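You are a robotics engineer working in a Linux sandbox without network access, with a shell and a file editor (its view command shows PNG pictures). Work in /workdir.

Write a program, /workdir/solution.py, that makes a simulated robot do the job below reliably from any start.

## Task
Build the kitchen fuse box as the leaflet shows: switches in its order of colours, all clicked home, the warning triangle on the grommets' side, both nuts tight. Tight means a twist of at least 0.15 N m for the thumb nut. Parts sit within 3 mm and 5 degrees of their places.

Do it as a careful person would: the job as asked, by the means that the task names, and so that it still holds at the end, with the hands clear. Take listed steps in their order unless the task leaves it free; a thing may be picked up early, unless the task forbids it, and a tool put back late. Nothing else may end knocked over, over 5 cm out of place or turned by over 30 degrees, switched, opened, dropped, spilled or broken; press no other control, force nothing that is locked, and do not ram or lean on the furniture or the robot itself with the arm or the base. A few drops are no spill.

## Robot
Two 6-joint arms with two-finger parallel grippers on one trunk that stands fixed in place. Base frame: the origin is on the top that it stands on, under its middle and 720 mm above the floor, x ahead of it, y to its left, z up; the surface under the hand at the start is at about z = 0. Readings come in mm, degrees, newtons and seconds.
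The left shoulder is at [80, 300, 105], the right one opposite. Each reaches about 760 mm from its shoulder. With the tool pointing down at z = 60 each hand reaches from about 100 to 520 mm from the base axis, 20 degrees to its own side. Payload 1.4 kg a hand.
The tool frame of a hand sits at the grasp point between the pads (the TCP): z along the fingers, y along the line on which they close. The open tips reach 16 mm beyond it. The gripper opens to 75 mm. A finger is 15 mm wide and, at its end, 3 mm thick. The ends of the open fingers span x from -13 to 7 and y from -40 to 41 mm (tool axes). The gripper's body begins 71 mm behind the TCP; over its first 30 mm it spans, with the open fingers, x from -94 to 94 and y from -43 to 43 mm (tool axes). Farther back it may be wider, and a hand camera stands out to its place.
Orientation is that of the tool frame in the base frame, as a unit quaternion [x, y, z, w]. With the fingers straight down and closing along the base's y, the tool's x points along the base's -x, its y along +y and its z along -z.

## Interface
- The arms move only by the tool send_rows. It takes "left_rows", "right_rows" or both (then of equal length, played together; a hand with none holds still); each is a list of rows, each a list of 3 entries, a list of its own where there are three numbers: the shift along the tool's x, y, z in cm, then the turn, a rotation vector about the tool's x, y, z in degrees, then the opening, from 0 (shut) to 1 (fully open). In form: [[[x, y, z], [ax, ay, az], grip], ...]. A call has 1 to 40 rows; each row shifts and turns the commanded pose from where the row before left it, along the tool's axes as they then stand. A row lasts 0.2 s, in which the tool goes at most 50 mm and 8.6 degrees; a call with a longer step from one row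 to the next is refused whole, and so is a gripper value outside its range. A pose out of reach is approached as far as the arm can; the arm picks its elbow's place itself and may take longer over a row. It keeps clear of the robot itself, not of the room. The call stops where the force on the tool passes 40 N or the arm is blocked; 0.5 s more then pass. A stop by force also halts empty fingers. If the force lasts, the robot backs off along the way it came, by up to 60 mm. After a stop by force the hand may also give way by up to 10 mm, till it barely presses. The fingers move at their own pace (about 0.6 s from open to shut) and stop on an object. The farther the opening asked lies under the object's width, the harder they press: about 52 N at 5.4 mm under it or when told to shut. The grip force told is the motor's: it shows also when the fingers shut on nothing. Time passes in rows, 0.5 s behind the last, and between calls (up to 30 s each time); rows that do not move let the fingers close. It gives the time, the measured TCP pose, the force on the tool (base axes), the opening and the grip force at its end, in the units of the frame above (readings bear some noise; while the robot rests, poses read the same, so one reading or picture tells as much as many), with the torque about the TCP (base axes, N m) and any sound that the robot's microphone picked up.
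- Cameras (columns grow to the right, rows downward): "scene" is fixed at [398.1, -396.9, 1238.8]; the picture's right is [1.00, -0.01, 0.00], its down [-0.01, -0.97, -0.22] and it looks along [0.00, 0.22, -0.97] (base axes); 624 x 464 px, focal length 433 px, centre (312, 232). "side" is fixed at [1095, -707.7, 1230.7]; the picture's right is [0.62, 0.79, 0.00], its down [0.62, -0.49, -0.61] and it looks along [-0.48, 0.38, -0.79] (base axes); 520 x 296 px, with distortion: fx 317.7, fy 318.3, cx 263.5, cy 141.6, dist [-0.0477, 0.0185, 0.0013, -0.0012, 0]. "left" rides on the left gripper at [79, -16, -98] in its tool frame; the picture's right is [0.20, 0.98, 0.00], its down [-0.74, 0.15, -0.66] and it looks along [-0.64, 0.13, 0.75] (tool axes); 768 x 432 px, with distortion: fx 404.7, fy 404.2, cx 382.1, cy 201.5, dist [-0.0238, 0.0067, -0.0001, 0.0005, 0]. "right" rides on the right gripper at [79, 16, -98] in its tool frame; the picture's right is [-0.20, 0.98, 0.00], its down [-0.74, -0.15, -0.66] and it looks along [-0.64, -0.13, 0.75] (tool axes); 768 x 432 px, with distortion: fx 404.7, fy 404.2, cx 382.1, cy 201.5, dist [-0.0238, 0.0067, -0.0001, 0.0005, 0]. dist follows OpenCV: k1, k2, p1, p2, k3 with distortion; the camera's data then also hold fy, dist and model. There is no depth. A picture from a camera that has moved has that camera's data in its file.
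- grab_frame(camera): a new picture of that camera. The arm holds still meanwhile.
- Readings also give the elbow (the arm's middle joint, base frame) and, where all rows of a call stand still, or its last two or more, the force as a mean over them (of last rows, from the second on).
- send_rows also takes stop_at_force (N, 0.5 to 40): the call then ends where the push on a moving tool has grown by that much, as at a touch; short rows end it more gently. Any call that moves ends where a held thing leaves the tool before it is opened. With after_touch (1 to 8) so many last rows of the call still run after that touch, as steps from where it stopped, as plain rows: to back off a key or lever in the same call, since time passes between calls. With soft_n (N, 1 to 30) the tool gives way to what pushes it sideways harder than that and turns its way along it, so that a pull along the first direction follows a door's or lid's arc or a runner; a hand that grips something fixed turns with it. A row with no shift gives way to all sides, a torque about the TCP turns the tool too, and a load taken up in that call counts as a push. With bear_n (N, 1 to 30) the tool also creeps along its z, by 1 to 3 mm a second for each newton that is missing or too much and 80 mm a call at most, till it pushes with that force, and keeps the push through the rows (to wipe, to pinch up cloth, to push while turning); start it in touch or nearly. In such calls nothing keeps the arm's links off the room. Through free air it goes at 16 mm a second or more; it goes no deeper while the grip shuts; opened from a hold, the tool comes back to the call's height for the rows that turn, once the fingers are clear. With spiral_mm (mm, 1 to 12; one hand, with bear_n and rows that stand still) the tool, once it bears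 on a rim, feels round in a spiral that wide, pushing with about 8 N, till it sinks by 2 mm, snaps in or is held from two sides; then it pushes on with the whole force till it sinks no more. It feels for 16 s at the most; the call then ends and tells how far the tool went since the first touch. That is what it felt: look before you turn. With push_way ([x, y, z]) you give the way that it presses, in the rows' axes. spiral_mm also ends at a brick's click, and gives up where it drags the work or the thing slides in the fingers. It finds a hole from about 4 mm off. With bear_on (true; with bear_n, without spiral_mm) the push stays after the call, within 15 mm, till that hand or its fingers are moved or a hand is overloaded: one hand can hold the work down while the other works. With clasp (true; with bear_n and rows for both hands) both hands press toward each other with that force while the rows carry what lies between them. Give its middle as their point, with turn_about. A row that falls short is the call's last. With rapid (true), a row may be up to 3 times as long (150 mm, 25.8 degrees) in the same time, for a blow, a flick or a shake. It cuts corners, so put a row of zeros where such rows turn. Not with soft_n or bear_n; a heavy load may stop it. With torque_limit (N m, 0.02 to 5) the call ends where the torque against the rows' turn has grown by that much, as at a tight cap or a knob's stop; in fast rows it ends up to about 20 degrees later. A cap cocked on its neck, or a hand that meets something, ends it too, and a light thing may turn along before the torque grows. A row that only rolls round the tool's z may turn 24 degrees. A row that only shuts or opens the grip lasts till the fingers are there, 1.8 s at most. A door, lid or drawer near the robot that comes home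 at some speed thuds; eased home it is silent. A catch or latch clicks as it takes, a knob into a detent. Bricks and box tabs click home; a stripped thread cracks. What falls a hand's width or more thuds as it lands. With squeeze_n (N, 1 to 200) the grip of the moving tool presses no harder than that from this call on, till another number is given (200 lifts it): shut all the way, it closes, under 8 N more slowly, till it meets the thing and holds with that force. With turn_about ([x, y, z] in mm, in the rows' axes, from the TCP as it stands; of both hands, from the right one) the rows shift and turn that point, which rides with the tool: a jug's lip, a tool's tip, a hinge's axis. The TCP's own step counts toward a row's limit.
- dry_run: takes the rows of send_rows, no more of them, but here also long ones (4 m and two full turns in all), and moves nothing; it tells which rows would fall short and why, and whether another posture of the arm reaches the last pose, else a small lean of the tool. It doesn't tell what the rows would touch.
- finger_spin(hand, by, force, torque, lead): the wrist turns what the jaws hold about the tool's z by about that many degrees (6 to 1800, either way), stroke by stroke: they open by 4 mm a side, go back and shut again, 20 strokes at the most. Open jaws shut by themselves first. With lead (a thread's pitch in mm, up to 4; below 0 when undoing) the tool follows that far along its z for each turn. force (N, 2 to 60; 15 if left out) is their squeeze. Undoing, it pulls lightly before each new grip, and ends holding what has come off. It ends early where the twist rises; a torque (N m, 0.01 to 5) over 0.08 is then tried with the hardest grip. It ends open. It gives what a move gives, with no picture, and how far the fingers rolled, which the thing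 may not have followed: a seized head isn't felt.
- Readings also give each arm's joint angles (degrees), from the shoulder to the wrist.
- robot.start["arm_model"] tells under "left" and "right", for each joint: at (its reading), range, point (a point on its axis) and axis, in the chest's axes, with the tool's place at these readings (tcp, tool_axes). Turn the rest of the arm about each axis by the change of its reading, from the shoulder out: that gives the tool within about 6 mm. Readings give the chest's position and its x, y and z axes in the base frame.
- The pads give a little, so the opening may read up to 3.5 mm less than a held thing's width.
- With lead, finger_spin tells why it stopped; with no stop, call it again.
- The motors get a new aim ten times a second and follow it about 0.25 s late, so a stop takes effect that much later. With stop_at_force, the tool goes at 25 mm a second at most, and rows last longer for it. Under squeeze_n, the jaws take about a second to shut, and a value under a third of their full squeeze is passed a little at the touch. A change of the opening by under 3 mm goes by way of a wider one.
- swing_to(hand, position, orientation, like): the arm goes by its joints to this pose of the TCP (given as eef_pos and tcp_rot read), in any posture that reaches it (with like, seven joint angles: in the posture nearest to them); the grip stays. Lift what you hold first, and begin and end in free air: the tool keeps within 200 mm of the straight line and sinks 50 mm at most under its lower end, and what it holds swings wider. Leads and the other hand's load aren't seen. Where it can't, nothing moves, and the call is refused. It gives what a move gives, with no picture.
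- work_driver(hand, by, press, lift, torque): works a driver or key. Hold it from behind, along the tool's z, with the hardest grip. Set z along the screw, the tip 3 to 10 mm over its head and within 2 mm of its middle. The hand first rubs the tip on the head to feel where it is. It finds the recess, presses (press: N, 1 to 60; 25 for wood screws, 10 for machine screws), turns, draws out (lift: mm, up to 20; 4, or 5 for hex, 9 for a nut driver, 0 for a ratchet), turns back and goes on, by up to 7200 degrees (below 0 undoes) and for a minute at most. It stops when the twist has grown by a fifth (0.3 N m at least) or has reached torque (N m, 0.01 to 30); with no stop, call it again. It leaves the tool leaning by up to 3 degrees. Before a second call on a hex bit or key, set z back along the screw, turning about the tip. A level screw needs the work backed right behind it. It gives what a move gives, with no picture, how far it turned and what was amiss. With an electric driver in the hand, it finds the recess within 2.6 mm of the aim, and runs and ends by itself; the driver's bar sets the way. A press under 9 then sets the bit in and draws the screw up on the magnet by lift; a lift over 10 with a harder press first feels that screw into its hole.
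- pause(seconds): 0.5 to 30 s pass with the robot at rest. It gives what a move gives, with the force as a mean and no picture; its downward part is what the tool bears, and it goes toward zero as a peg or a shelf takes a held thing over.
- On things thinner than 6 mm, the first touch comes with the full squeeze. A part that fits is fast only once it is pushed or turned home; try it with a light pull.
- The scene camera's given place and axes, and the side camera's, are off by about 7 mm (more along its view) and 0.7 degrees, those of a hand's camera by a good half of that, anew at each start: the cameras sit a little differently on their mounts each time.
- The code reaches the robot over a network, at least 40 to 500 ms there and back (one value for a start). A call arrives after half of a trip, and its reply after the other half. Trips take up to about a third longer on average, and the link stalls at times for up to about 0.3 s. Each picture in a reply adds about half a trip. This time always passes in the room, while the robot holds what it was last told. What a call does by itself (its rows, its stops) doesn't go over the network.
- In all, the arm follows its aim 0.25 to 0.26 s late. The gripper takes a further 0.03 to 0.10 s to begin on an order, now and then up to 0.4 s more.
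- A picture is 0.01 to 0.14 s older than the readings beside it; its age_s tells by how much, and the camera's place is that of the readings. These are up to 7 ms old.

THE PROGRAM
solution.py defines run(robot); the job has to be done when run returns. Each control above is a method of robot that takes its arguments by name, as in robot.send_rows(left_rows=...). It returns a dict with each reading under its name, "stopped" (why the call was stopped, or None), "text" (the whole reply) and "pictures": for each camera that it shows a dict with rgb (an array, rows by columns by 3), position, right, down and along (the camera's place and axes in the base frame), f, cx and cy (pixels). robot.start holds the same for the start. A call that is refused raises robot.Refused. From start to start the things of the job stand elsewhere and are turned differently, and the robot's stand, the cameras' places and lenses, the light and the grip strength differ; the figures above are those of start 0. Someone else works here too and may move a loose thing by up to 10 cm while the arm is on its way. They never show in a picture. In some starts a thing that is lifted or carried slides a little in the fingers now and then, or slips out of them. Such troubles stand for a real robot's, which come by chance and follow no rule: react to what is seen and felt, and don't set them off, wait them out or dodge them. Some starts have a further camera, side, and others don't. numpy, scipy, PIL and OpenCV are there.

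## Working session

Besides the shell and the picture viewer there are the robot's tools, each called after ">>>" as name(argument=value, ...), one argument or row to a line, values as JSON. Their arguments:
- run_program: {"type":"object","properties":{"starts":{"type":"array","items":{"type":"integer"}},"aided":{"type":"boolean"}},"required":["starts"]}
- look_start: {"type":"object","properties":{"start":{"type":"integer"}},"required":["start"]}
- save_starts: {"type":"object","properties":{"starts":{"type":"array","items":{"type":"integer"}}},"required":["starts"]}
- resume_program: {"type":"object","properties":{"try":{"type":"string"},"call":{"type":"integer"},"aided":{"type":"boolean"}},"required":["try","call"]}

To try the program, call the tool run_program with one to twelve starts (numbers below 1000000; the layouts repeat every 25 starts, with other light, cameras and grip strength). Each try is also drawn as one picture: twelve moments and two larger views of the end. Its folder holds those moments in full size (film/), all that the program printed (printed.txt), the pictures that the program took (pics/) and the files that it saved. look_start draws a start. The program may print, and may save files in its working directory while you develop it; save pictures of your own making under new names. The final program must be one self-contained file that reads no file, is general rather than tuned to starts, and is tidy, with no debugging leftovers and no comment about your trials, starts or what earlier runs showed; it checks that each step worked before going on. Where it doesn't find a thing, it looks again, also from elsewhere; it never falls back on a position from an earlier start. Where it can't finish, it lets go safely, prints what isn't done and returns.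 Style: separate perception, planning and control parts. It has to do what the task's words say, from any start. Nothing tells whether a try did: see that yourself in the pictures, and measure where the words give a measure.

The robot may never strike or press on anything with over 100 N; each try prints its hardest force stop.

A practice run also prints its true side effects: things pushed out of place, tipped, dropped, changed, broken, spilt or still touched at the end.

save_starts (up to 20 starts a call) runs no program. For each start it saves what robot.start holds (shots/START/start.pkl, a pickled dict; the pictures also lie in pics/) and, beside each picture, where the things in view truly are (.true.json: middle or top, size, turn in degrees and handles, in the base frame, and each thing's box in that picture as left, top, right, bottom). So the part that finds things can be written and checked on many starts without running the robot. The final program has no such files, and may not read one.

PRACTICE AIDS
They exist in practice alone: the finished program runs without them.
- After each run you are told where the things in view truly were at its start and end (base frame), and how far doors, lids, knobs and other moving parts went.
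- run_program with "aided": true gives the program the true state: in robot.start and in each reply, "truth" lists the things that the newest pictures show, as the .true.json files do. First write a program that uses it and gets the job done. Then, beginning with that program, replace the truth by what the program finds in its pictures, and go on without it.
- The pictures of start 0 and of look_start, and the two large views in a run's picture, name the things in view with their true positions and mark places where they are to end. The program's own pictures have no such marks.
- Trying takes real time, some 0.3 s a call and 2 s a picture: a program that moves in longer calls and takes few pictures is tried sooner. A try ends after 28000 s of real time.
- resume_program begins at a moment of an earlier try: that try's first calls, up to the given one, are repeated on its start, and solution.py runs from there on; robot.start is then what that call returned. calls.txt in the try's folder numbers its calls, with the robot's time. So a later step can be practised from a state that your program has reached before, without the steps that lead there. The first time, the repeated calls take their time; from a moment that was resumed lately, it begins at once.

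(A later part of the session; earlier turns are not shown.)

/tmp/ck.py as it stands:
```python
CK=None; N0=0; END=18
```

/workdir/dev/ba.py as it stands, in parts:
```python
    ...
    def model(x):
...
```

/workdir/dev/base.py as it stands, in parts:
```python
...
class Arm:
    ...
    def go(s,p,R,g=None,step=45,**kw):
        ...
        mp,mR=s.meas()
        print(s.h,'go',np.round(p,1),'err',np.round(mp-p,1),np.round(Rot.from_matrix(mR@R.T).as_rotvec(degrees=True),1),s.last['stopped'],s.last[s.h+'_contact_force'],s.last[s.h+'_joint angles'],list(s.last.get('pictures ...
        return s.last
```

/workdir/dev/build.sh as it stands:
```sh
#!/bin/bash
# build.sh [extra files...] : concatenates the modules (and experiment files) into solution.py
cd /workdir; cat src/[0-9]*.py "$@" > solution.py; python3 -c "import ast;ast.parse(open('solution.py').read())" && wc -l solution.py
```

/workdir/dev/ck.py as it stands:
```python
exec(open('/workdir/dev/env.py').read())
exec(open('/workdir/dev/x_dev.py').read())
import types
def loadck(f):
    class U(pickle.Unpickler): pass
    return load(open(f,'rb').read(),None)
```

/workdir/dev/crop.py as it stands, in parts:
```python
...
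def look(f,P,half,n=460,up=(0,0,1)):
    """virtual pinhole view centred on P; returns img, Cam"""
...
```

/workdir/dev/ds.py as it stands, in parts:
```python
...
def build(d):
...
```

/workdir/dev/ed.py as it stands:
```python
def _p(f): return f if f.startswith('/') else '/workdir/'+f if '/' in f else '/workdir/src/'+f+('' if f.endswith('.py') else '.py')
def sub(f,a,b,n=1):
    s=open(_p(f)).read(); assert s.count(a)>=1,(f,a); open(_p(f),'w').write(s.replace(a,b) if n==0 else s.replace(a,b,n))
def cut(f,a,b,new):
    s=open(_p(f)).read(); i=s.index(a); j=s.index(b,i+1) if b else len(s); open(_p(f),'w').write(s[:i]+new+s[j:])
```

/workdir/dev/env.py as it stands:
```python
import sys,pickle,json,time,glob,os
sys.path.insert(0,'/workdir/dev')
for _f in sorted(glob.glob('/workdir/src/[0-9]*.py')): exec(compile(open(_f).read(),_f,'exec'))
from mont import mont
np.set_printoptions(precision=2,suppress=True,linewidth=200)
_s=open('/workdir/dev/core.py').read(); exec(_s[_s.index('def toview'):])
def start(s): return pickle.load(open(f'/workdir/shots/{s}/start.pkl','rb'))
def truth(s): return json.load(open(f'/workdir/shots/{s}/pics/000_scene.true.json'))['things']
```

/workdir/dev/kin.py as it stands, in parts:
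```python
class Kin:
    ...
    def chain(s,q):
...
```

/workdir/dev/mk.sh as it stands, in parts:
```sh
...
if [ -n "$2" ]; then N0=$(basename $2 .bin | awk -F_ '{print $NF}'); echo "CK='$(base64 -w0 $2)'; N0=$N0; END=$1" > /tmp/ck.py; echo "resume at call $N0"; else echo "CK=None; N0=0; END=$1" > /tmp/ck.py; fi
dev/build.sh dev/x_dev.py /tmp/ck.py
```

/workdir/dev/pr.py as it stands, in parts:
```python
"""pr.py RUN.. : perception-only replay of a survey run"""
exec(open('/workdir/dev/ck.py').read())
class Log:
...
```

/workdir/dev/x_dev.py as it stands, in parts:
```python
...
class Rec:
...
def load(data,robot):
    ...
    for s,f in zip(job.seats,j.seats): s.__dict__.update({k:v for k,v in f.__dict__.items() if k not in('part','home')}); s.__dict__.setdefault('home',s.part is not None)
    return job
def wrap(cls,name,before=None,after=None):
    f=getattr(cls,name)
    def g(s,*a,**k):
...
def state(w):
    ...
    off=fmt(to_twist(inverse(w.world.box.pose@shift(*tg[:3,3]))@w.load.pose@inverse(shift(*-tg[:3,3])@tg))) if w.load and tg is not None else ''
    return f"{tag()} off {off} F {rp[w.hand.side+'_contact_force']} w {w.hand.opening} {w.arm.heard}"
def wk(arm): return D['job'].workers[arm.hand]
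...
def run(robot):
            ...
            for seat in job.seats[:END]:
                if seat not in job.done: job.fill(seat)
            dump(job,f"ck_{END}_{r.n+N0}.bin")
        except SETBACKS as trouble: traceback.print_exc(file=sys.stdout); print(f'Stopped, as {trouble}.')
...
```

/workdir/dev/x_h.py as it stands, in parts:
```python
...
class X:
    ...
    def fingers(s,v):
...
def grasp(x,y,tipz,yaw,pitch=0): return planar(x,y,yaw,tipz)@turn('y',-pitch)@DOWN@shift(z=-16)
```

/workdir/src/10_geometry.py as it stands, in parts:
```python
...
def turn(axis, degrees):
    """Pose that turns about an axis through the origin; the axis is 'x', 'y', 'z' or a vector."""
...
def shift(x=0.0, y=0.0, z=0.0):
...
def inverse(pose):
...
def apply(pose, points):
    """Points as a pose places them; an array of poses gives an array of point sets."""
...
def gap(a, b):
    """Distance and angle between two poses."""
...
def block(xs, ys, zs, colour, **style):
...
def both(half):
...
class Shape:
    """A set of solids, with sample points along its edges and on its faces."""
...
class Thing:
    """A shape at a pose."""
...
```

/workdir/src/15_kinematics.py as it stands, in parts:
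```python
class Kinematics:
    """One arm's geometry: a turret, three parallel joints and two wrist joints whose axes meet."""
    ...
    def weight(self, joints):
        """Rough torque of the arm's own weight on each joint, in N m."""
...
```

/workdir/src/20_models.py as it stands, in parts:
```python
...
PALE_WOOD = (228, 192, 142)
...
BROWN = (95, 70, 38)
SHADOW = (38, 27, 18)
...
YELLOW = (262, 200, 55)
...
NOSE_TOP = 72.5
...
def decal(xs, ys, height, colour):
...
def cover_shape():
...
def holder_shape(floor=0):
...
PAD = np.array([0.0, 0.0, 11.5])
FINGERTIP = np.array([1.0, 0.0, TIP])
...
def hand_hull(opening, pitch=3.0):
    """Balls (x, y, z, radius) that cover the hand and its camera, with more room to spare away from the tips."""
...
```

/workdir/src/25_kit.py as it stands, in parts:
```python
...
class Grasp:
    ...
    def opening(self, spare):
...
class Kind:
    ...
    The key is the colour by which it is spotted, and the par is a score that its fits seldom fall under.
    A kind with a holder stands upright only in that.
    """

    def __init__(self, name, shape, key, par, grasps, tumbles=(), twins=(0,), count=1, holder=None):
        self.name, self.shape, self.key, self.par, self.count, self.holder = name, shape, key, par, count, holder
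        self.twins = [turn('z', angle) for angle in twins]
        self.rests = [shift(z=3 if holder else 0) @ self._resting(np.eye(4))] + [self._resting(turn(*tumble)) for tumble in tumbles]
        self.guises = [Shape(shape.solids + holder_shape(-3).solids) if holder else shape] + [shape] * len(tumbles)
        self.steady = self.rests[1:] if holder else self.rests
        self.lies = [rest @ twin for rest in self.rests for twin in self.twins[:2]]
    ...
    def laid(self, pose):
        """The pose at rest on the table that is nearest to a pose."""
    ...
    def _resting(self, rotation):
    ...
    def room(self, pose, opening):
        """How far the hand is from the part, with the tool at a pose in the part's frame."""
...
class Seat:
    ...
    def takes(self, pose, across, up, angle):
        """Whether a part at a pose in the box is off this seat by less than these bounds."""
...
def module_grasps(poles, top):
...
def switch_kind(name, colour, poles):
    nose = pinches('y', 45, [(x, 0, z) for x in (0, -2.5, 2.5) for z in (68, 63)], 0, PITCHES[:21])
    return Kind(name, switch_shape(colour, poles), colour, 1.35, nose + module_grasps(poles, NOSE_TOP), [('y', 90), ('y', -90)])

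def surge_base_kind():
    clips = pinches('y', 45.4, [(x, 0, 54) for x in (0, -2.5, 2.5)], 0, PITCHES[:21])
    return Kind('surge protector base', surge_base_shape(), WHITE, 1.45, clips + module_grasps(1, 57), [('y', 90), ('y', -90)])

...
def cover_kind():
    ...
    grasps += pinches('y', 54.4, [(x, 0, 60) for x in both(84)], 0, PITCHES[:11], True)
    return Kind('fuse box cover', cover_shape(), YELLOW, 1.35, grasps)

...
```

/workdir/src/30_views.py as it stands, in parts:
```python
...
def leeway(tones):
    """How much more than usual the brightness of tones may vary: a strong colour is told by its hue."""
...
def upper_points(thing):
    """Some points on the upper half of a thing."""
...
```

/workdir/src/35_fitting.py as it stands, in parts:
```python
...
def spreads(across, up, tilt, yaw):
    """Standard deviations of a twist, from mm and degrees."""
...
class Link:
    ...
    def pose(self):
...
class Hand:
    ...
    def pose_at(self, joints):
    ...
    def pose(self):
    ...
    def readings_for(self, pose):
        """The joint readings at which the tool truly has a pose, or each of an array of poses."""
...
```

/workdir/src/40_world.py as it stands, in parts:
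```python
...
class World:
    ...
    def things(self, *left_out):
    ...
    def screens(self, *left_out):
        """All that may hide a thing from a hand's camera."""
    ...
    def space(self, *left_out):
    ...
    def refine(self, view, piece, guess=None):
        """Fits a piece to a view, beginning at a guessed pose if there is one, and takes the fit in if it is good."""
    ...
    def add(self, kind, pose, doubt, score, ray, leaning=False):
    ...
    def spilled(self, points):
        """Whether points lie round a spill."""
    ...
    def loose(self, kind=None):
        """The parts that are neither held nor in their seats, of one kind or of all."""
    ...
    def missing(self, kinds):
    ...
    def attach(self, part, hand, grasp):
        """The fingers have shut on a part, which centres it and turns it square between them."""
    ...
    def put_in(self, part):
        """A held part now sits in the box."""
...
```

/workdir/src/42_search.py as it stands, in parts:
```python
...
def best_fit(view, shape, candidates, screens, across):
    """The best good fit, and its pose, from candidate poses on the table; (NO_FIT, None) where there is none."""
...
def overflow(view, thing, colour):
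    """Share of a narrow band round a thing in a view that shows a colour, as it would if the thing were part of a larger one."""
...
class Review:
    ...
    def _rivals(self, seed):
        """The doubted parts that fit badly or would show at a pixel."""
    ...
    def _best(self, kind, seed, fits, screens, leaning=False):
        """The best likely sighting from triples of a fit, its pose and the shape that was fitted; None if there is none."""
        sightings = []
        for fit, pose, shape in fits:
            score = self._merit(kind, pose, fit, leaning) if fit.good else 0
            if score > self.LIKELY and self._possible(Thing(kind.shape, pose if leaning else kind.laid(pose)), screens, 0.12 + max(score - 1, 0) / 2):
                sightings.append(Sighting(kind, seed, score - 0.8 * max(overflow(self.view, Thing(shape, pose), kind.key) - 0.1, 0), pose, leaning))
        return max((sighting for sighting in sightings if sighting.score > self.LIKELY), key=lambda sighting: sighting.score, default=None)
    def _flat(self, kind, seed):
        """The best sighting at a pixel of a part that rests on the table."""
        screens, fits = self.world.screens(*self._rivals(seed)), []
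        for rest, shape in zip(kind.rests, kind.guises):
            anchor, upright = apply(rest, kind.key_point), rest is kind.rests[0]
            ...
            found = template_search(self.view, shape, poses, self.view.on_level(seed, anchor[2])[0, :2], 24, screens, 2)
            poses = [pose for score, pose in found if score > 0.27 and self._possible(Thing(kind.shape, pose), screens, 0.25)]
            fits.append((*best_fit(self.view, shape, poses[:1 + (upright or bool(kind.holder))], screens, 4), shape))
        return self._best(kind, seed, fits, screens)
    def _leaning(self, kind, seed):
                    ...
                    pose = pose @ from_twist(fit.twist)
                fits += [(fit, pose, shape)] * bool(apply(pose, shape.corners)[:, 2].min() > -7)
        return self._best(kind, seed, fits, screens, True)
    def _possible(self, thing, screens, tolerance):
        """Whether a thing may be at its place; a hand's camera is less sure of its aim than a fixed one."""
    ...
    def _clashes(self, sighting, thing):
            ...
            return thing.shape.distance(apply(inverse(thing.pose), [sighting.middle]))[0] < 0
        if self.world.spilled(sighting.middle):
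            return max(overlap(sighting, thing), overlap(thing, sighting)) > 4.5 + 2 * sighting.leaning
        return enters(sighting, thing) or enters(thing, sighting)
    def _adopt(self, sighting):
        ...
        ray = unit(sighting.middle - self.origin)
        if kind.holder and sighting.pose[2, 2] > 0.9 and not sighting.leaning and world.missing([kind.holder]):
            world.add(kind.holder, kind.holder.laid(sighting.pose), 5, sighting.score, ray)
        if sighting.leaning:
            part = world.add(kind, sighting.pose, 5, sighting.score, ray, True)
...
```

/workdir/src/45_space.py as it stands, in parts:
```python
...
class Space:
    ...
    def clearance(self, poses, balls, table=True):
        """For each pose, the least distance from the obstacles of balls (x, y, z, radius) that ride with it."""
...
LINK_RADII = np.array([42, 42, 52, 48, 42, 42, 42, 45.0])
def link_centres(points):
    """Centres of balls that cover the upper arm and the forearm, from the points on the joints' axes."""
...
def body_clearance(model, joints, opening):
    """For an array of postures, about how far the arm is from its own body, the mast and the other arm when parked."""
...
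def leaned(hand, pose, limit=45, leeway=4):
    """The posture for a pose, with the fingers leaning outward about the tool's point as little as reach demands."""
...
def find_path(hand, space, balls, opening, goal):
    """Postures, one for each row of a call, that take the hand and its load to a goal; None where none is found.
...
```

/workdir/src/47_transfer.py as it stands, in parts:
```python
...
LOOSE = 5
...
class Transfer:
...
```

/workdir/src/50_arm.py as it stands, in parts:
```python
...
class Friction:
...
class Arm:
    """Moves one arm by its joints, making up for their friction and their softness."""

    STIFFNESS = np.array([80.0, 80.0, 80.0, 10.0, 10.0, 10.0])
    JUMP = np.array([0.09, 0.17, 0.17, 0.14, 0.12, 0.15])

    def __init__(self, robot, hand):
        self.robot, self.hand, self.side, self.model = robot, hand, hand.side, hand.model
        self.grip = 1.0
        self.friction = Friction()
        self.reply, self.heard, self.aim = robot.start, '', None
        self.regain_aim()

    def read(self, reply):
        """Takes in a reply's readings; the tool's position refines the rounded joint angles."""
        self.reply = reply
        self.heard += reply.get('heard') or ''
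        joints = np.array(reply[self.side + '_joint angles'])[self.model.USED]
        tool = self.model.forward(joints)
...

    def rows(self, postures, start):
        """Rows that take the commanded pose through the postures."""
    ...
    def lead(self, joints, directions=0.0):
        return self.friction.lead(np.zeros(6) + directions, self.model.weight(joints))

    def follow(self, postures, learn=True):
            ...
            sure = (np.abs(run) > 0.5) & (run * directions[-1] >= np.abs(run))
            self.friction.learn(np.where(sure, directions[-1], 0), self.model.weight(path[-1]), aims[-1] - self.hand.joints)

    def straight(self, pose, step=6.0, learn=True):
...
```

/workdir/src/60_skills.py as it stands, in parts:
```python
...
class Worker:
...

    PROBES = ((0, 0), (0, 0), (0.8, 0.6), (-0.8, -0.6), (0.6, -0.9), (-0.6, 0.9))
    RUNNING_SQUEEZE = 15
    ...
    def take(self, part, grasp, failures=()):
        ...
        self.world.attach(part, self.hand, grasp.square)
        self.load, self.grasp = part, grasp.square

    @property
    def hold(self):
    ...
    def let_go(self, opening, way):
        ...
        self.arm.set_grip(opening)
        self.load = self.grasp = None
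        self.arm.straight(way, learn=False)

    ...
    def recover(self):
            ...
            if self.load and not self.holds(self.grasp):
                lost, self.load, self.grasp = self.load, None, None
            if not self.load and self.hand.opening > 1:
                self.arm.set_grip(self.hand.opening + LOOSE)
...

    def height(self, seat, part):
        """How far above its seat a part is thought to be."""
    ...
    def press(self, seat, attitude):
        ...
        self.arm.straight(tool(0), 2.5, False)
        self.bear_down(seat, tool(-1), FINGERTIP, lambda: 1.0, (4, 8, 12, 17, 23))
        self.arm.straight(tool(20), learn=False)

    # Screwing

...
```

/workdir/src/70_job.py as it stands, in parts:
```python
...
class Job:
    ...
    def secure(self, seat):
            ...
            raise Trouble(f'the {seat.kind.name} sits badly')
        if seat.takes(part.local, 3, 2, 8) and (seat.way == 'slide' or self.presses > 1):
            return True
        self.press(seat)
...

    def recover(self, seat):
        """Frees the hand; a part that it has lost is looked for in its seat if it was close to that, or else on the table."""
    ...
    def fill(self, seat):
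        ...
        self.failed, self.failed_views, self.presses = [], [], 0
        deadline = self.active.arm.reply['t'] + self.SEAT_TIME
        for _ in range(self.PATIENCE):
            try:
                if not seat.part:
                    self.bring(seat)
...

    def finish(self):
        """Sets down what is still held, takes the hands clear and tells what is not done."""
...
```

```bash
cd /workdir; cat > /tmp/e1.py <<'E'
exec(open('/workdir/dev/ed.py').read())
# payload
sub('25_kit','''    A kind with a holder stands upright only in that.
    """

    def __init__(self, name, shape, key, par, grasps, tumbles=(), twins=(0,), count=1, holder=None):
        self.name, self.shape, self.key, self.par, self.count, self.holder = name, shape, key, par, count, holder
        self.twins = [turn('z', angle) for angle in twins]
        self.rests = [shift(z=3 if holder else 0) @ self._resting(np.eye(4))] + [self._resting(turn(*tumble)) for tumble in tumbles]
        self.guises = [Shape(shape.solids + holder_shape(-3).solids) if holder else shape] + [shape] * len(tumbles)
''','''    A kind with a holder does not stand steadily without it. The weight is in newtons.
    """

    def __init__(self, name, shape, key, par, grasps, tumbles=(), twins=(0,), count=1, holder=None, weight=0.1):
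        self.name, self.shape, self.key, self.par, self.count, self.holder, self.weight = name, shape, key, par, count, holder, weight
        self.twins = [turn('z', angle) for angle in twins]
        self.rests = [self._resting(np.eye(4))] + [self._resting(turn(*tumble)) for tumble in tumbles]
''')
sub('25_kit',"nose + module_grasps(poles, NOSE_TOP), [('y', 90), ('y', -90)])","nose + module_grasps(poles, NOSE_TOP), [('y', 90), ('y', -90)], weight=0.6 * poles)")
sub('25_kit',"clips + module_grasps(1, 57), [('y', 90), ('y', -90)])","clips + module_grasps(1, 57), [('y', 90), ('y', -90)], weight=0.4)")
sub('25_kit',"cover_shape(), YELLOW, 1.35, grasps)","cover_shape(), YELLOW, 1.35, grasps, weight=2.0)")
sub('50_arm','''    """Moves one arm by its joints, making up for their friction and their softness."""
''','''    """Moves one arm by its joints, making up for their friction, their softness and a burden: a weight at a point of the tool."""
''')
sub('50_arm','''    JUMP = np.array([0.09, 0.17, 0.17, 0.14, 0.12, 0.15])
''','''    JUMP = np.array([0.09, 0.17, 0.17, 0.14, 0.12, 0.15])
    NO_BURDEN = (0.0, PAD)
''')
sub('50_arm','''        self.grip = 1.0
''','''        self.grip, self.burden = 1.0, self.NO_BURDEN
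''')
sub('50_arm','''        return self.friction.lead(np.zeros(6) + directions, self.model.weight(joints))
''','''        return self.friction.lead(np.zeros(6) + directions, self.model.weight(joints)) - self.give(joints, *self.burden)
''')
sub('50_arm','''            self.friction.learn(np.where(sure, directions[-1], 0), self.model.weight(path[-1]), aims[-1] - self.hand.joints)
''','''            lags = aims[-1] + self.give(path[-1], *self.burden) - self.hand.joints
            self.friction.learn(np.where(sure, directions[-1], 0), self.model.weight(path[-1]), lags)
''')
# sounds
sub('50_arm','''        self.reply, self.heard, self.aim = robot.start, '', None
''','''        self.reply, self.sounds, self.aim = robot.start, [], None
''')
sub('50_arm','''        self.heard += reply.get('heard') or ''
''','''        self.sounds += re.findall('snap|pop', reply.get('heard') or '')
''')
sub('50_arm','''        """Takes in a reply's readings; the tool's position refines the rounded joint angles."""''','''        """Takes in a reply's readings and sounds; the tool's position refines the rounded joint angles."""''')
sub('50_arm','''    def rows(self, postures, start):''','''    def clicked(self, since):
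        """Whether, after so many sounds, a part has snapped home and not popped out again."""
        return self.sounds[since:][-1:] == ['snap']

    def rows(self, postures, start):''')
sub('60_skills','''        self.load, self.grasp = part, grasp.square
''','''        self.load, self.grasp = part, grasp.square
        self.arm.burden = Arm.NO_BURDEN if grasp.weak else (part.kind.weight, apply(part.local, part.shape.middle))
''')
sub('60_skills','''        self.load = self.grasp = None
        self.arm.straight(way''','''        self.load, self.grasp, self.arm.burden = None, None, Arm.NO_BURDEN
        self.arm.straight(way''')
sub('60_skills','''                lost, self.load, self.grasp = self.load, None, None
''','''                lost, self.load, self.grasp, self.arm.burden = self.load, None, None, Arm.NO_BURDEN
''')
cut('60_skills','''    def height(self, seat, part):''','''    # Screwing''','''    def miss(self, seat, part):
        """The twist by which a part is thought to be off its seat."""
        return seat.miss(inverse(self.world.box.pose) @ part.pose)

    def height(self, seat, part):
        return self.miss(seat, part)[2]

    def insert(self, seat, target):
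        """Carries the held part to its seat, where it is to have the target pose, and fits it.

        If it does not go in, or strays and does not click, it is tried again a little to the side and against its drift.
        """
        def tool(offset):
            return self.tool_for(self.world.box.pose @ offset @ target)

        def check(offset):
            if gap(self.hand.pose, tool(offset))[0] > 25:
                raise Trouble(f'something is in the way of the {part.kind.name}')
            if not self.watch():
                raise Trouble(f'the {part.kind.name} is not seen in the fingers')
            if seat_room(self.world.space(part), seat, tool(np.eye(4)), self.grasp.width) < -1.5:
                raise Trouble(f'the {part.kind.name} has slid too far in the fingers')

        part, drift = self.load, np.zeros(2)
        if seat.way == 'screw':
            target = inverse(self.world.box.pose) @ self.nut_stroke(seat, inverse(part.local))[1] @ part.local
        self.lift()
        self.travel([leaned(self.hand, tool(seat.entry[0]), 15)])
        check(seat.entry[0])
        for count, probe in enumerate(self.PROBES):
            aside, since = shift(*probe - drift), len(self.arm.sounds)
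            self.arm.straight(tool(aside @ seat.entry[-1]), 4)
            check(seat.entry[-1])
            self.arm.settle(tool(aside @ seat.entry[-1]), part.local[:3, 3], spreads(0.5, 1.5, 0.7, 0.7))
            went_in = (self.start_thread if seat.way == 'screw' else self.drive)(seat, tool(aside))
            miss = self.miss(seat, part)[:2]
            strayed = seat.way == 'click' and not self.arm.sounds[since:] and np.linalg.norm(miss) > 1.6 and count < 3
            if went_in and not strayed:
                self.world.put_in(part)
                seat.part = part
                self.let_go(self.grasp.opening(LOOSE + 1), shift(z=18) @ self.hand.pose)
                seat.home = self.arm.clicked(since)
                return
            drift = np.clip(drift + 0.5 * np.clip(miss - probe, -2, 2), -1.5, 1.5) * (seat.way != 'screw')
        self.arm.straight(tool(seat.entry[0]), 4, False)
        raise Trouble(f'the {part.kind.name} does not go in')

    def bear_down(self, seat, pose, point, height, forces):
        """Goes to a pose of the tool and pushes ever harder, till there is a click or the height shows that it is of no use."""
        since = len(self.arm.sounds)
        self.arm.straight(pose, 2.5, False)
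        with contextlib.suppress(Trouble):
            for force in forces:
                if self.arm.clicked(since) or (force > 8 and (height() > seat.catch or seat.way == 'slide' and height() < 0.8)):
                    break
                self.arm.push(shift(z=max(height(), 0) - 1) @ pose, force, point)
        self.arm.relax()
        return 'snap' in self.arm.sounds[since:]

    def drive(self, seat, tool):
        """Lowers the held part into its seat and pushes it home; tells whether it went in."""
        snapped = self.bear_down(seat, tool, self.load.local[:3, 3], lambda: self.height(seat, self.load), (4, 8, 12, 17))
        return snapped or self.watch() and self.height(seat, self.load) < seat.catch

    def press(self, seat, attitude):
        """Presses a part that is in its seat home, with the tips of the shut fingers."""
        def tool(height):
            return shift(*apply(seat.part.pose, seat.spot) + [0, 0, height]) @ attitude @ shift(*-FINGERTIP)

        since = len(self.arm.sounds)
        self.arm.set_grip(0)
        self.travel([leaned(self.hand, tool(14), 15)])
        self.world.refine(self.look(), seat.part)
        self.arm.settle(tool(8), FINGERTIP, spreads(1, 2, 3, 4), 4)
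        self.bear_down(seat, tool(0), FINGERTIP, lambda: 0.0 if seat.way == 'click' else 0.8, (4, 8, 12, 17, 23))
        self.arm.straight(tool(20), learn=False)
        seat.home = self.arm.clicked(since)

''')
sub('60_skills','PROBES = ((0, 0), (0, 0), (0.8, 0.6), (-0.8, -0.6), (0.6, -0.9), (-0.6, 0.9))','PROBES = np.array([(0, 0), (0, 0), (0.8, 0.6), (-0.8, -0.6), (0.6, -0.9), (-0.6, 0.9)])')
sub('70_job','''        if seat.takes(part.local, 3, 2, 8) and (seat.way == 'slide' or self.presses > 1):
''','''        if seat.way == 'slide' and seat.takes(part.local, 3, 2, 8) or self.presses > 1 and seat.takes(part.local, 1.6, 2, 8):
''')
sub('70_job','''    def recover(self, seat):''','''    def press_again(self):
        """Presses on the parts that click, the latest first, till the one that has popped out is home again."""
        for seat in [seat for seat in self.done[::-1] if seat.way == 'click']:
            try:
                self.press(seat)
                if seat.home:
                    return
            except SETBACKS:
                self.active.recover()

    def recover(self, seat):''')
sub('70_job','''        deadline = self.active.arm.reply['t'] + self.SEAT_TIME
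''','''        deadline = self.active.arm.reply['t'] + self.SEAT_TIME
        for worker in self.workers.values():
            worker.arm.sounds.clear()
''')
sub('70_job','''    def finish(self):''','''    def build(self, seat):
        """Fills a seat, and sees to it if another part was heard to pop out meanwhile."""
        self.fill(seat)
        sounds = [sound for worker in self.workers.values() for sound in worker.arm.sounds]
        if 'pop' in sounds and sounds.count('snap') - sounds.count('pop') < seat.home:
            self.press_again()

    def finish(self):''')
sub('70_job','''            job.fill(seat)''','''            job.build(seat)''')
# comb
sub('42_search','''        screens, fits = self.world.screens(*self._rivals(seed)), []
        for rest, shape in zip(kind.rests, kind.guises):''','''        screens, shape, fits = self.world.screens(*self._rivals(seed)), kind.shape, []
        for rest in kind.rests:''')
sub('42_search','''self._possible(Thing(kind.shape, pose), screens, 0.25)]
            fits.append((*best_fit(self.view, shape, poses[:1 + (upright or bool(kind.holder))], screens, 4), shape))''','''self._possible(Thing(shape, pose), screens, 0.25)]
            fits.append(best_fit(self.view, shape, poses[:1 + (upright or bool(kind.holder))], screens, 4))''')
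sub('42_search','''from triples of a fit, its pose and the shape that was fitted; None''','''from pairs of a fit and its pose; None''')
sub('42_search','for fit, pose, shape in fits:','for fit, pose in fits:')
sub('42_search','overflow(self.view, Thing(shape, pose), kind.key)','overflow(self.view, Thing(kind.shape, pose), kind.key)')
sub('42_search','fits += [(fit, pose, shape)] *','fits += [(fit, pose)] *')
sub('42_search','''        if kind.holder and sighting.pose[2, 2] > 0.9 and not sighting.leaning and world.missing([kind.holder]):
            world.add(kind.holder, kind.holder.laid(sighting.pose), 5, sighting.score, ray)
''','')
sub('42_search','''        if self.world.spilled(sighting.middle):
            return max''','''        if self.world.spilled(sighting.middle) or sighting.kind.holder and thing.shape is self.world.box.shape:
            return max''')
sub('dev/x_dev.py','{w.arm.heard}','{w.arm.sounds}')
sub('dev/x_dev.py','job.fill(seat)\n            dump','job.build(seat)\n            dump')
sub('dev/x_dev.py',"    return job\ndef wrap","    for w in job.workers.values(): w.arm.__dict__.setdefault('sounds',[]); w.arm.__dict__.setdefault('burden',Arm.NO_BURDEN)\n    return job\ndef wrap")
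E
python3 /tmp/e1.py; cat src/00_head.py; grep -n "def holder_shape" -A8 src/20_models.py; grep -n "def comb_shape" -A8 src/20_models.py;  grep -n "def base_shape" -A22 src/20_models.py; grep -n "def overlap" -A6 src/*.py; grep -n "def shift" -A5 src/10_geometry.py; grep -n -i "comb" runs/032_start5/trace.txt | cut -c1-170 | head -20
```

```text
"""Builds the kitchen fuse box of the leaflet with a two-armed robot.

Lengths are in mm and angles in degrees unless told otherwise. Poses are 4 x 4 matrices, twists are
(shift in mm, rotation vector in radians).
"""
import contextlib
import copy
import functools
import itertools

import cv2
import numpy as np
from scipy.sparse.csgraph import dijkstra
from scipy.spatial.transform import Rotation

143:def holder_shape(floor=0):
144-    solids = [decal(both(53.5), both(2), floor + 11.9, SHADOW)]
145-    for side in (-1, 1):
146-        for xs, ys in ((both(59.5), (side * 2, side * 14)), ((side * 53.5, side * 59.5), both(2))):
147-            solids += [block(xs, ys, (floor, floor + 11.9), BROWN), decal(xs, ys, floor + 11.9, PALE_WOOD)]
148-    return Shape(solids)
149-
150-
151-def stand_shape(slope=35, width=420, length=297):
114:def comb_shape():
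115-    tooth = np.array([(-3, 8.8), (3, 8.8), (3, 1.8), (1.1, 0), (-1.1, 0), (-3, 1.8)])
116-    teeth = [prism('y', tooth + (18 * (i - 2.5), 0), *both(0.7), COPPER) for i in range(6)]
117-    return Shape([block(both(52.7), both(4.6), (8.8, 13.5), SLATE), block(both(9.8), both(4.8), (13.5, 25.6), SLATE)] + teeth, 2)
118-
119-
120-def cover_shape():
121-    top, inner = (COVER_TOP - 2, COVER_TOP), (90.2, 23.8)
122-    solids = [prism('z', [(-58, -78), (-25.5, -78), (-41.8, -49)], COVER_TOP, COVER_TOP + 0.1, YELLOW)]
54:def base_shape():
55-    span = (FLOOR, WALL_TOP)
56-    solids = [block(both(113), both(94.5), (0, 12), DARK_WOOD), block(both(105), both(85), (12, FLOOR), GREY),
57-              block(both(105), (82, 85), span, GREY), block(both(90.5), both(11.8), (FLOOR, FLOOR + 1), STEEL)]
58-    cuts = [-105] + [x + side for x, _ in NOTCHES for side in both(12.6)] + [105]
59-    solids += [block(cuts[i:i + 2], (-85, -82), span, GREY) for i in (0, 2, 4)]
60-    for side in (-1, 1):
61-        stop = [(side * x, z) for x, z in ((90.5, FLOOR), (98.3, FLOOR), (98.3, 45), (92.2, 45), (90.5, 40))]
62-        solids += [block((side * 102, side * 105), both(85), span, GREY), prism('y', stop, *both(21), BLACK),
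63-                   block(both(90.5), (side * 11.8, side * 18), (FLOOR, 22.2), STEEL)]
64-    for centre in STUDS:
65-        solids += [cylinder(centre, 6.1, (FLOOR, 85), GREY), cylinder(centre, 2.9, (85, STUD_TOP), BRASS, sides=8)]
66-    for (x, y), colour in zip(POCKETS, (DEEP_BLUE, DEEP_GREEN)):
67-        solids.append(decal((x - 30.7, x + 30.7), (y - 7.8, y + 7.8), FLOOR, colour))
68-        for side in (-1, 1):
69-            solids += [block((x - 32.7, x + 32.7), (y + side * 7.8, y + side * 9.8), (FLOOR, 21), GREY),
70-                       block((x + side * 30.7, x + side * 32.7), (y - 7.8, y + 7.8), (FLOOR, 21), GREY)]
71-    return Shape(solids, 4)
72-
73-
74-def module_body(poles):
75-    xs = both(9 * poles - 0.3)
76-    solids = [block(xs, both(41), (6, SHOULDER), WHITE), block(xs, (-41, -18), (0, 6), WHITE), block(xs, (18, 41), (0, 6), WHITE)]
src/10_geometry.py:231:def overlap(a, b):
src/10_geometry.py-232-    """How deep one thing's surface lies in another thing."""
src/10_geometry.py-233-    return -float(b.shape.distance(apply(inverse(b.pose) @ a.pose, a.shape.skin)).min())
src/10_geometry.py-234-
13:def shift(x=0.0, y=0.0, z=0.0):
14-    pose = np.eye(4)
15-    pose[:3, 3] = x, y, z
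16-    return pose
17-
18-
12:    [36 t=92] ADD comb holder [222.  84.   6.] [0. 0. 1.] 1.28  
60:  [151 t=618] surveyed, missing ['busbar comb'] wall 1851 robot 325
68:  PART comb holder [225.  82.   5.] 1.33 True 
321:[580 t=1767] === seat 12 busbar comb wall 3690 robot 1075
322:  [580 t=1767] survey 20 ['busbar comb']
343:  [647 t=1975] surveyed, missing ['busbar comb'] wall 3962 robot 1208
344:Trying again, as the busbar comb is not to be found.
345:  [647 t=1975] survey 20 ['busbar comb']
367:  [714 t=2173] surveyed, missing ['busbar comb'] wall 4215 robot 1350
368:Trying again, as the busbar comb is not to be found.
369:  [714 t=2173] survey 20 ['busbar comb']
390:  [782 t=2400] surveyed, missing ['busbar comb'] wall 4446 robot 1486
391:Trying again, as the busbar comb is not to be found.
392:  [782 t=2400] survey 20 ['busbar comb']
414:  [844 t=2670] surveyed, missing ['busbar comb'] wall 4778 robot 1645
415:Trying again, as the busbar comb is not to be found.
416:  [844 t=2670] survey 20 ['busbar comb']
438:  [909 t=2842] surveyed, missing ['busbar comb'] wall 4918 robot 1744
439:Trying again, as the busbar comb is not to be found.
440:  [909 t=2842] survey 20 ['busbar comb']
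```

```bash
cd /workdir; cat > /tmp/e2.py <<'E'
exec(open('/workdir/dev/ed.py').read())
sub('00_head','import itertools\n','import itertools\nimport re\n')
cut('20_models','def holder_shape','def stand_shape','''def holder_shape(top=11.9):
    solids = [decal(both(53.5), both(2), top, SHADOW)]
    for side in (-1, 1):
        for xs, ys in ((both(59.5), (side * 2, side * 14)), ((side * 53.5, side * 59.5), both(2))):
            solids += [block(xs, ys, (0, top), BROWN), decal(xs, ys, top, PALE_WOOD)]
    return Shape(solids)


''')
sub('60_skills',"self.bear_down(seat, tool(0), FINGERTIP, lambda: 0.0 if seat.way == 'click' else 0.8,","self.bear_down(seat, tool(-1), FINGERTIP, lambda: 1.0,")
sub('60_skills','''                seat.home = self.arm.clicked(since)
''','''                seat.home = seat.way == 'click' and self.arm.clicked(since)
''')
E
python3 /tmp/e2.py; dev/build.sh; S='s/edges.*\] *est-true/est-true/; s/\["[a-z]* joints allow.*//; s/  */ /g'; sed -n 264,282p runs/032_start33/trace.txt | sed "$S" | cut -c1-150; echo; sed -n 318,330p runs/032_start28/trace.txt | sed "$S" | cut -c1-150; echo; sed -n 182,192p runs/032_start33/trace.txt | sed "$S" | cut -c1-150; echo;  sed -n 285,300p runs/032_start41/trace.txt | sed "$S" | cut -c1-150; ls runs/032_start33 runs/032_start41 | grep ck_ | tr '\n' ' '
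```

```text
3145 solution.py
 [470 t=1325] fit blue breaker est-true [-1.5 0.8 -0.9] yaw 0.5 tilt 0
 [470 t=1325] MISS blue breaker True True [-0. 0.24 -0.48 -0.23 -0.14 0.01]
[470 t=1325] === seat 9 yellow breaker wall 2802 robot 851
 [470 t=1325] take yellow breaker [300. 639. 40.] left slant 11 width 45 play 0.0 at [ 4.69 -0. 79.29]
 [474 t=1340] fit yellow breaker est-true [-6. 0.6 -1.3] yaw 0.2 tilt 0
 [477 t=1350] fit yellow breaker est-true [-5.3 0.5 -1.4] yaw 0.0 tilt 0
 settled 0.67 [478 t=1352] off F [-2.5, -2.9, -2.4] w 58.0 snap
 settled 0.85 [480 t=1357] off F [0.0, 0.4, -1.1] w 58.0 snap
 [481 t=1358] width 44.1
 [481 t=1358] insert
Trying again, as there is no free path.
 [483 t=1361] set down at [290. 40. 0.] [0. 0. 1.]
 [488 t=1393] fit yellow breaker est-true [-0.9 -0.7 -1. ] yaw 0.4 tilt 0
 settled 0.38 [489 t=1395] off F [-0.1, -1.5, -1.1] w 44.1 snap
 push 3 [491 t=1400] off F [0.9, -0.4, 1.7] w 44.1 snap
 [494 t=1405] take yellow breaker [290. 41. 40.] left slant 0 width 45 play 0.0 at [-0. 0. 74.5]
 [497 t=1415] fit yellow breaker est-true [-0.3 -0. -1.3] yaw 0.7 tilt 0
 [500 t=1426] fit yellow breaker est-true [-0.3 0.3 -1.2] yaw 0.8 tilt 0
 settled 0.72 [500 t=1426] off F [-1.0, -1.0, -0.6] w 58.1 snap

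[544 t=1423] === seat 9 yellow breaker wall 2793 robot 918
 [544 t=1423] take yellow breaker [331. 593. 40.] left slant 11 width 45 play 0.0 at [ 4.69 -0. 79.29]
 [548 t=1439] fit yellow breaker est-true [-6.9 -8. -1. ] yaw -0.2 tilt 0
 [551 t=1451] fit yellow breaker est-true [-7.3 -7.5 -1. ] yaw -0.2 tilt 0
 settled 0.84 [552 t=1454] off F [0.4, 1.6, -0.8] w 57.2 snap
 settled 0.86 [554 t=1458] off F [-0.5, 0.6, -2.0] w 57.2 snap
 [555 t=1460] width 44.5
 [555 t=1460] insert
Trying again, as there is no free path.
 [557 t=1463] set down at [140. 480. 0.] [0. 0. 1.]
 [561 t=1483] fit yellow breaker est-true [-8.2 -6.8 0.4] yaw 0.2 tilt 0
 settled 0.72 [562 t=1486] off F [0.9, 0.1, -0.7] w 44.5 snap
 push 3 [564 t=1490] off F [0.8, 1.9, 3.3] w 44.5 snap

 settled 0.57 [324 t=932] off [-0.31 0.81 8.42 0.39 -0.25 -0.22] F [0.1, -0.2, -1.9] w 35.3 
 push 4 [326 t=937] off [ 0.01 -0.44 1.06 -0.18 -0.25 0.2 ] F [-1.0, -0.4, 2.4] w 35.3 
 [327] send_rows {} None snap 
 push 8 [327 t=938] off [ 0.26 -0.96 -0.43 -0.39 -0.25 0.23] F [-2.2, -1.8, 5.0] w 35.3 snap
 [330 t=943] SEATED red main switch True [ 0.24 0.19 0.55 -0.11 -0.19 0.22]
Trying again, as there is no free path.
 [334 t=976] fit red main switch est-true [-2.5 0.5 -0.4] yaw 0.5 tilt 0
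 [334 t=976] MISS red main switch True True [ 0.24 0.07 -0.08 -0.35 -0.21 0.02]
[334 t=976] === seat 5 surge protector base wall 2233 robot 626
 [334 t=976] take surge protector base [382. 728. 28.] left slant 22 width 45.4 play 0.0 at [-1.81 0. 66.06]
 [337 t=988] fit surge protector base est-true [-7. 0.8 -0.5] yaw 0.5 tilt 0

[441 t=1194] === seat 11 green breaker wall 2508 robot 735
 [441 t=1194] take green breaker [446. 553. 40.] left slant 11 width 45 play 0.0 at [ 4.69 0. 74.29]
 [444 t=1202] fit green breaker est-true [-2.3 2.8 -1.4] yaw 0.1 tilt 0
Trying again, as there is no free path.
 [444 t=1202] take green breaker [446. 553. 40.] left slant 11 width 45 play 0.0 at [ 4.69 0. 79.29]
 [447 t=1213] fit green breaker est-true [-2.2 1.5 -1.4] yaw 0.3 tilt 0
Trying again, as there is no free path.
 [447 t=1213] take green breaker [446. 553. 40.] left slant 11 width 45 play 0.0 at [ 2.19 0. 74.29]
 [450 t=1220] fit green breaker est-true [-2.1 1.7 -1.4] yaw 0.1 tilt 0
Trying again, as there is no free path.
 [450 t=1220] take green breaker [446. 553. 40.] left slant 22 width 45 play 0.0 at [ 4.31 -0. 73.66]
 [453 t=1240] fit green breaker est-true [-2.8 2.2 -1.4] yaw 0.3 tilt 0
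 [456 t=1245] fit green breaker est-true [-2.7 2.9 -1.4] yaw 0.0 tilt 0
 settled 0.24 [457 t=1248] off F [2.7, 1.4, 0.5] w 57.2 snap
 settled 0.86 [458 t=1251] off F [-3.8, -0.9, -1.9] w 57.2 snap
 [459 t=1252] width 44.3
ck_0_103.bin ck_10_529.bin ck_11_554.bin ck_12_604.bin ck_13_658.bin ck_14_686.bin ck_15_873.bin ck_16_1024.bin ck_17_1195.bin ck_18_1243.bin ck_1_135.bin ck_2_160.bin ck_3_187.bin ck_4_229.bin ck_5_334.bin ck_6_392.bin ck_7_420.bin ck_8_445.bin ck_9_470.bin ck_0_77.bin ck_10_414.bin ck_11_441.bin ck_12_503.bin ck_13_534.bin ck_14_600.bin ck_15_636.bin ck_16_774.bin ck_17_914.bin ck_18_937.bin ck_1_104.bin ck_2_130.bin ck_3_156.bin ck_4_180.bin ck_5_272.bin ck_6_307.bin ck_7_334.bin ck_8_359.bin ck_9_386.bin 
```

```bash
cd /workdir; export OMP_NUM_THREADS=1 OPENBLAS_NUM_THREADS=1; cat > /tmp/np.py <<'E'
exec(open('/workdir/dev/ck.py').read())
def joints_at(r,i,side):
    log={i:o for n,k,o,i in pickle.load(open(f'/workdir/runs/{r}/log.pkl','rb'))}
    while side+'_joint angles' not in log[i]: i-=1
    return np.array(log[i][side+'_joint angles'])[Kinematics.USED]
def why(hand,space,balls,opening,j,things=None):
    if j is None: return print('goal None')
    j=j[None]; links=link_centres(hand.model.chain(j)[1]).swapaxes(1,2)
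    print(j,'balls',space.clearance(hand.pose_at(j),balls),'links',space.room(links,LINK_RADII),'body',body_clearance(hand.model,j,opening),'leeway',hand.model.leeway(j))
for r,ck,call in (('032_start33','ck_9_470',482),('032_start28','ck_9_544',556)):
    job=loadck(f'/workdir/runs/{r}/{ck}.bin'); seat=job.seats[9]; w=job.world
    part=w.loose(seat.kind)[0]; move=job.transfer(part).first_move(part.pose); hand=move.hand
    print(move.way,move.cost,move.grasp.slant)
    hand.joints=hand.readings_for(part.pose@move.grasp.pose); w.attach(part,hand,move.grasp)
    hand.joints=joints_at(r,call,hand.side)
    balls=np.vstack([hand_hull(45,6),skin_balls(part.shape,part.local)])
    t=w.box.pose@seat.entry[0]@move.target@inverse(part.local)
    goal=leaned(hand,t,15)
    why(hand,w.space(part),balls,45,hand.joints); why(hand,w.space(part),balls,45,goal); print(hand.readings_for(t),hand.model.limits.T)
r='032_start41'; job=loadck(f'/workdir/runs/{r}/ck_11_441.bin'); seat=job.seats[11]; w=job.world
part=w.loose(seat.kind)[0]; move=job.transfer(part).first_move(part.pose); hand=move.hand; g=move.grasp
hand.joints=joints_at(r,444,hand.side); t=part.pose@g.pose@g.back
why(hand,w.space(),hand_hull(58,6),58,hand.joints); why(hand,w.space(),hand_hull(58,6),58,leaned(hand,t,15)); print(hand.readings_for(t),move.cost)
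r='032_start33'; job=loadck(f'/workdir/runs/{r}/ck_5_334.bin'); seat=job.seats[4]; w=job.world; hand=job.active.hand
hand.joints=joints_at(r,330,hand.side); why(hand,w.space(),hand_hull(41,6),41,hand.joints)
for goal in viewpoints(hand,41,w.space(),w.things(),upper_points(seat.part),220,hand.joints)[:3]:
    why(hand,w.space(),hand_hull(41,6),41,goal); print(find_path(hand,w.space(),hand_hull(41,6),41,goal) is not None)
E
python3 /tmp/np.py
```

```text
seat 2.7465438575552907 10.999999999999993
[[-54.2  31.1  71.3  66.2  97.2  26.6]] balls [8.82] links [30.] body [183.49] leeway [21.8]
goal None
[ 26.15   6.3   97.89  79.41 100.9  116.58] [[-148.  -88.    2.  -88.    2. -118.]
 [ 173.  118.  175.   88.  178.  118.]]
seat 2.377074942999781 10.999999999999993
[[-45.9  32.5  70.5  69.2  92.5  13.7]] balls [8.93] links [30.] body [156.49] leeway [18.8]
goal None
[ 23.56   9.82  94.62  83.67  99.29 115.97] [[-148.  -88.    2.  -88.    2. -118.]
 [ 173.  118.  175.   88.  178.  118.]]
[[ -13.1   16.5   94.2   52.4  125.3 -100.1]] balls [30.] links [30.] body [243.34] leeway [17.9]
goal None
[ -23.31   31.64   70.98   71.82  101.   -114.45] 4.6801293476571635
[[  2.3 -12.6 124.6  44.1  91.7   2.3]] balls [2.44] links [30.] body [75.74] leeway [43.9]
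[[-40.28  -0.44 112.63  78.59  51.42  42.78]] balls [30.] links [30.] body [116.64] leeway [9.41]
False
[[-25.63  -9.37 109.57  74.26  65.58  37.44]] balls [30.] links [30.] body [127.67] leeway [13.74]
False
[[ 32.68 -12.19 113.    74.82 117.16 -70.97]] balls [30.] links [30.] body [126.85] leeway [13.18]
False
```

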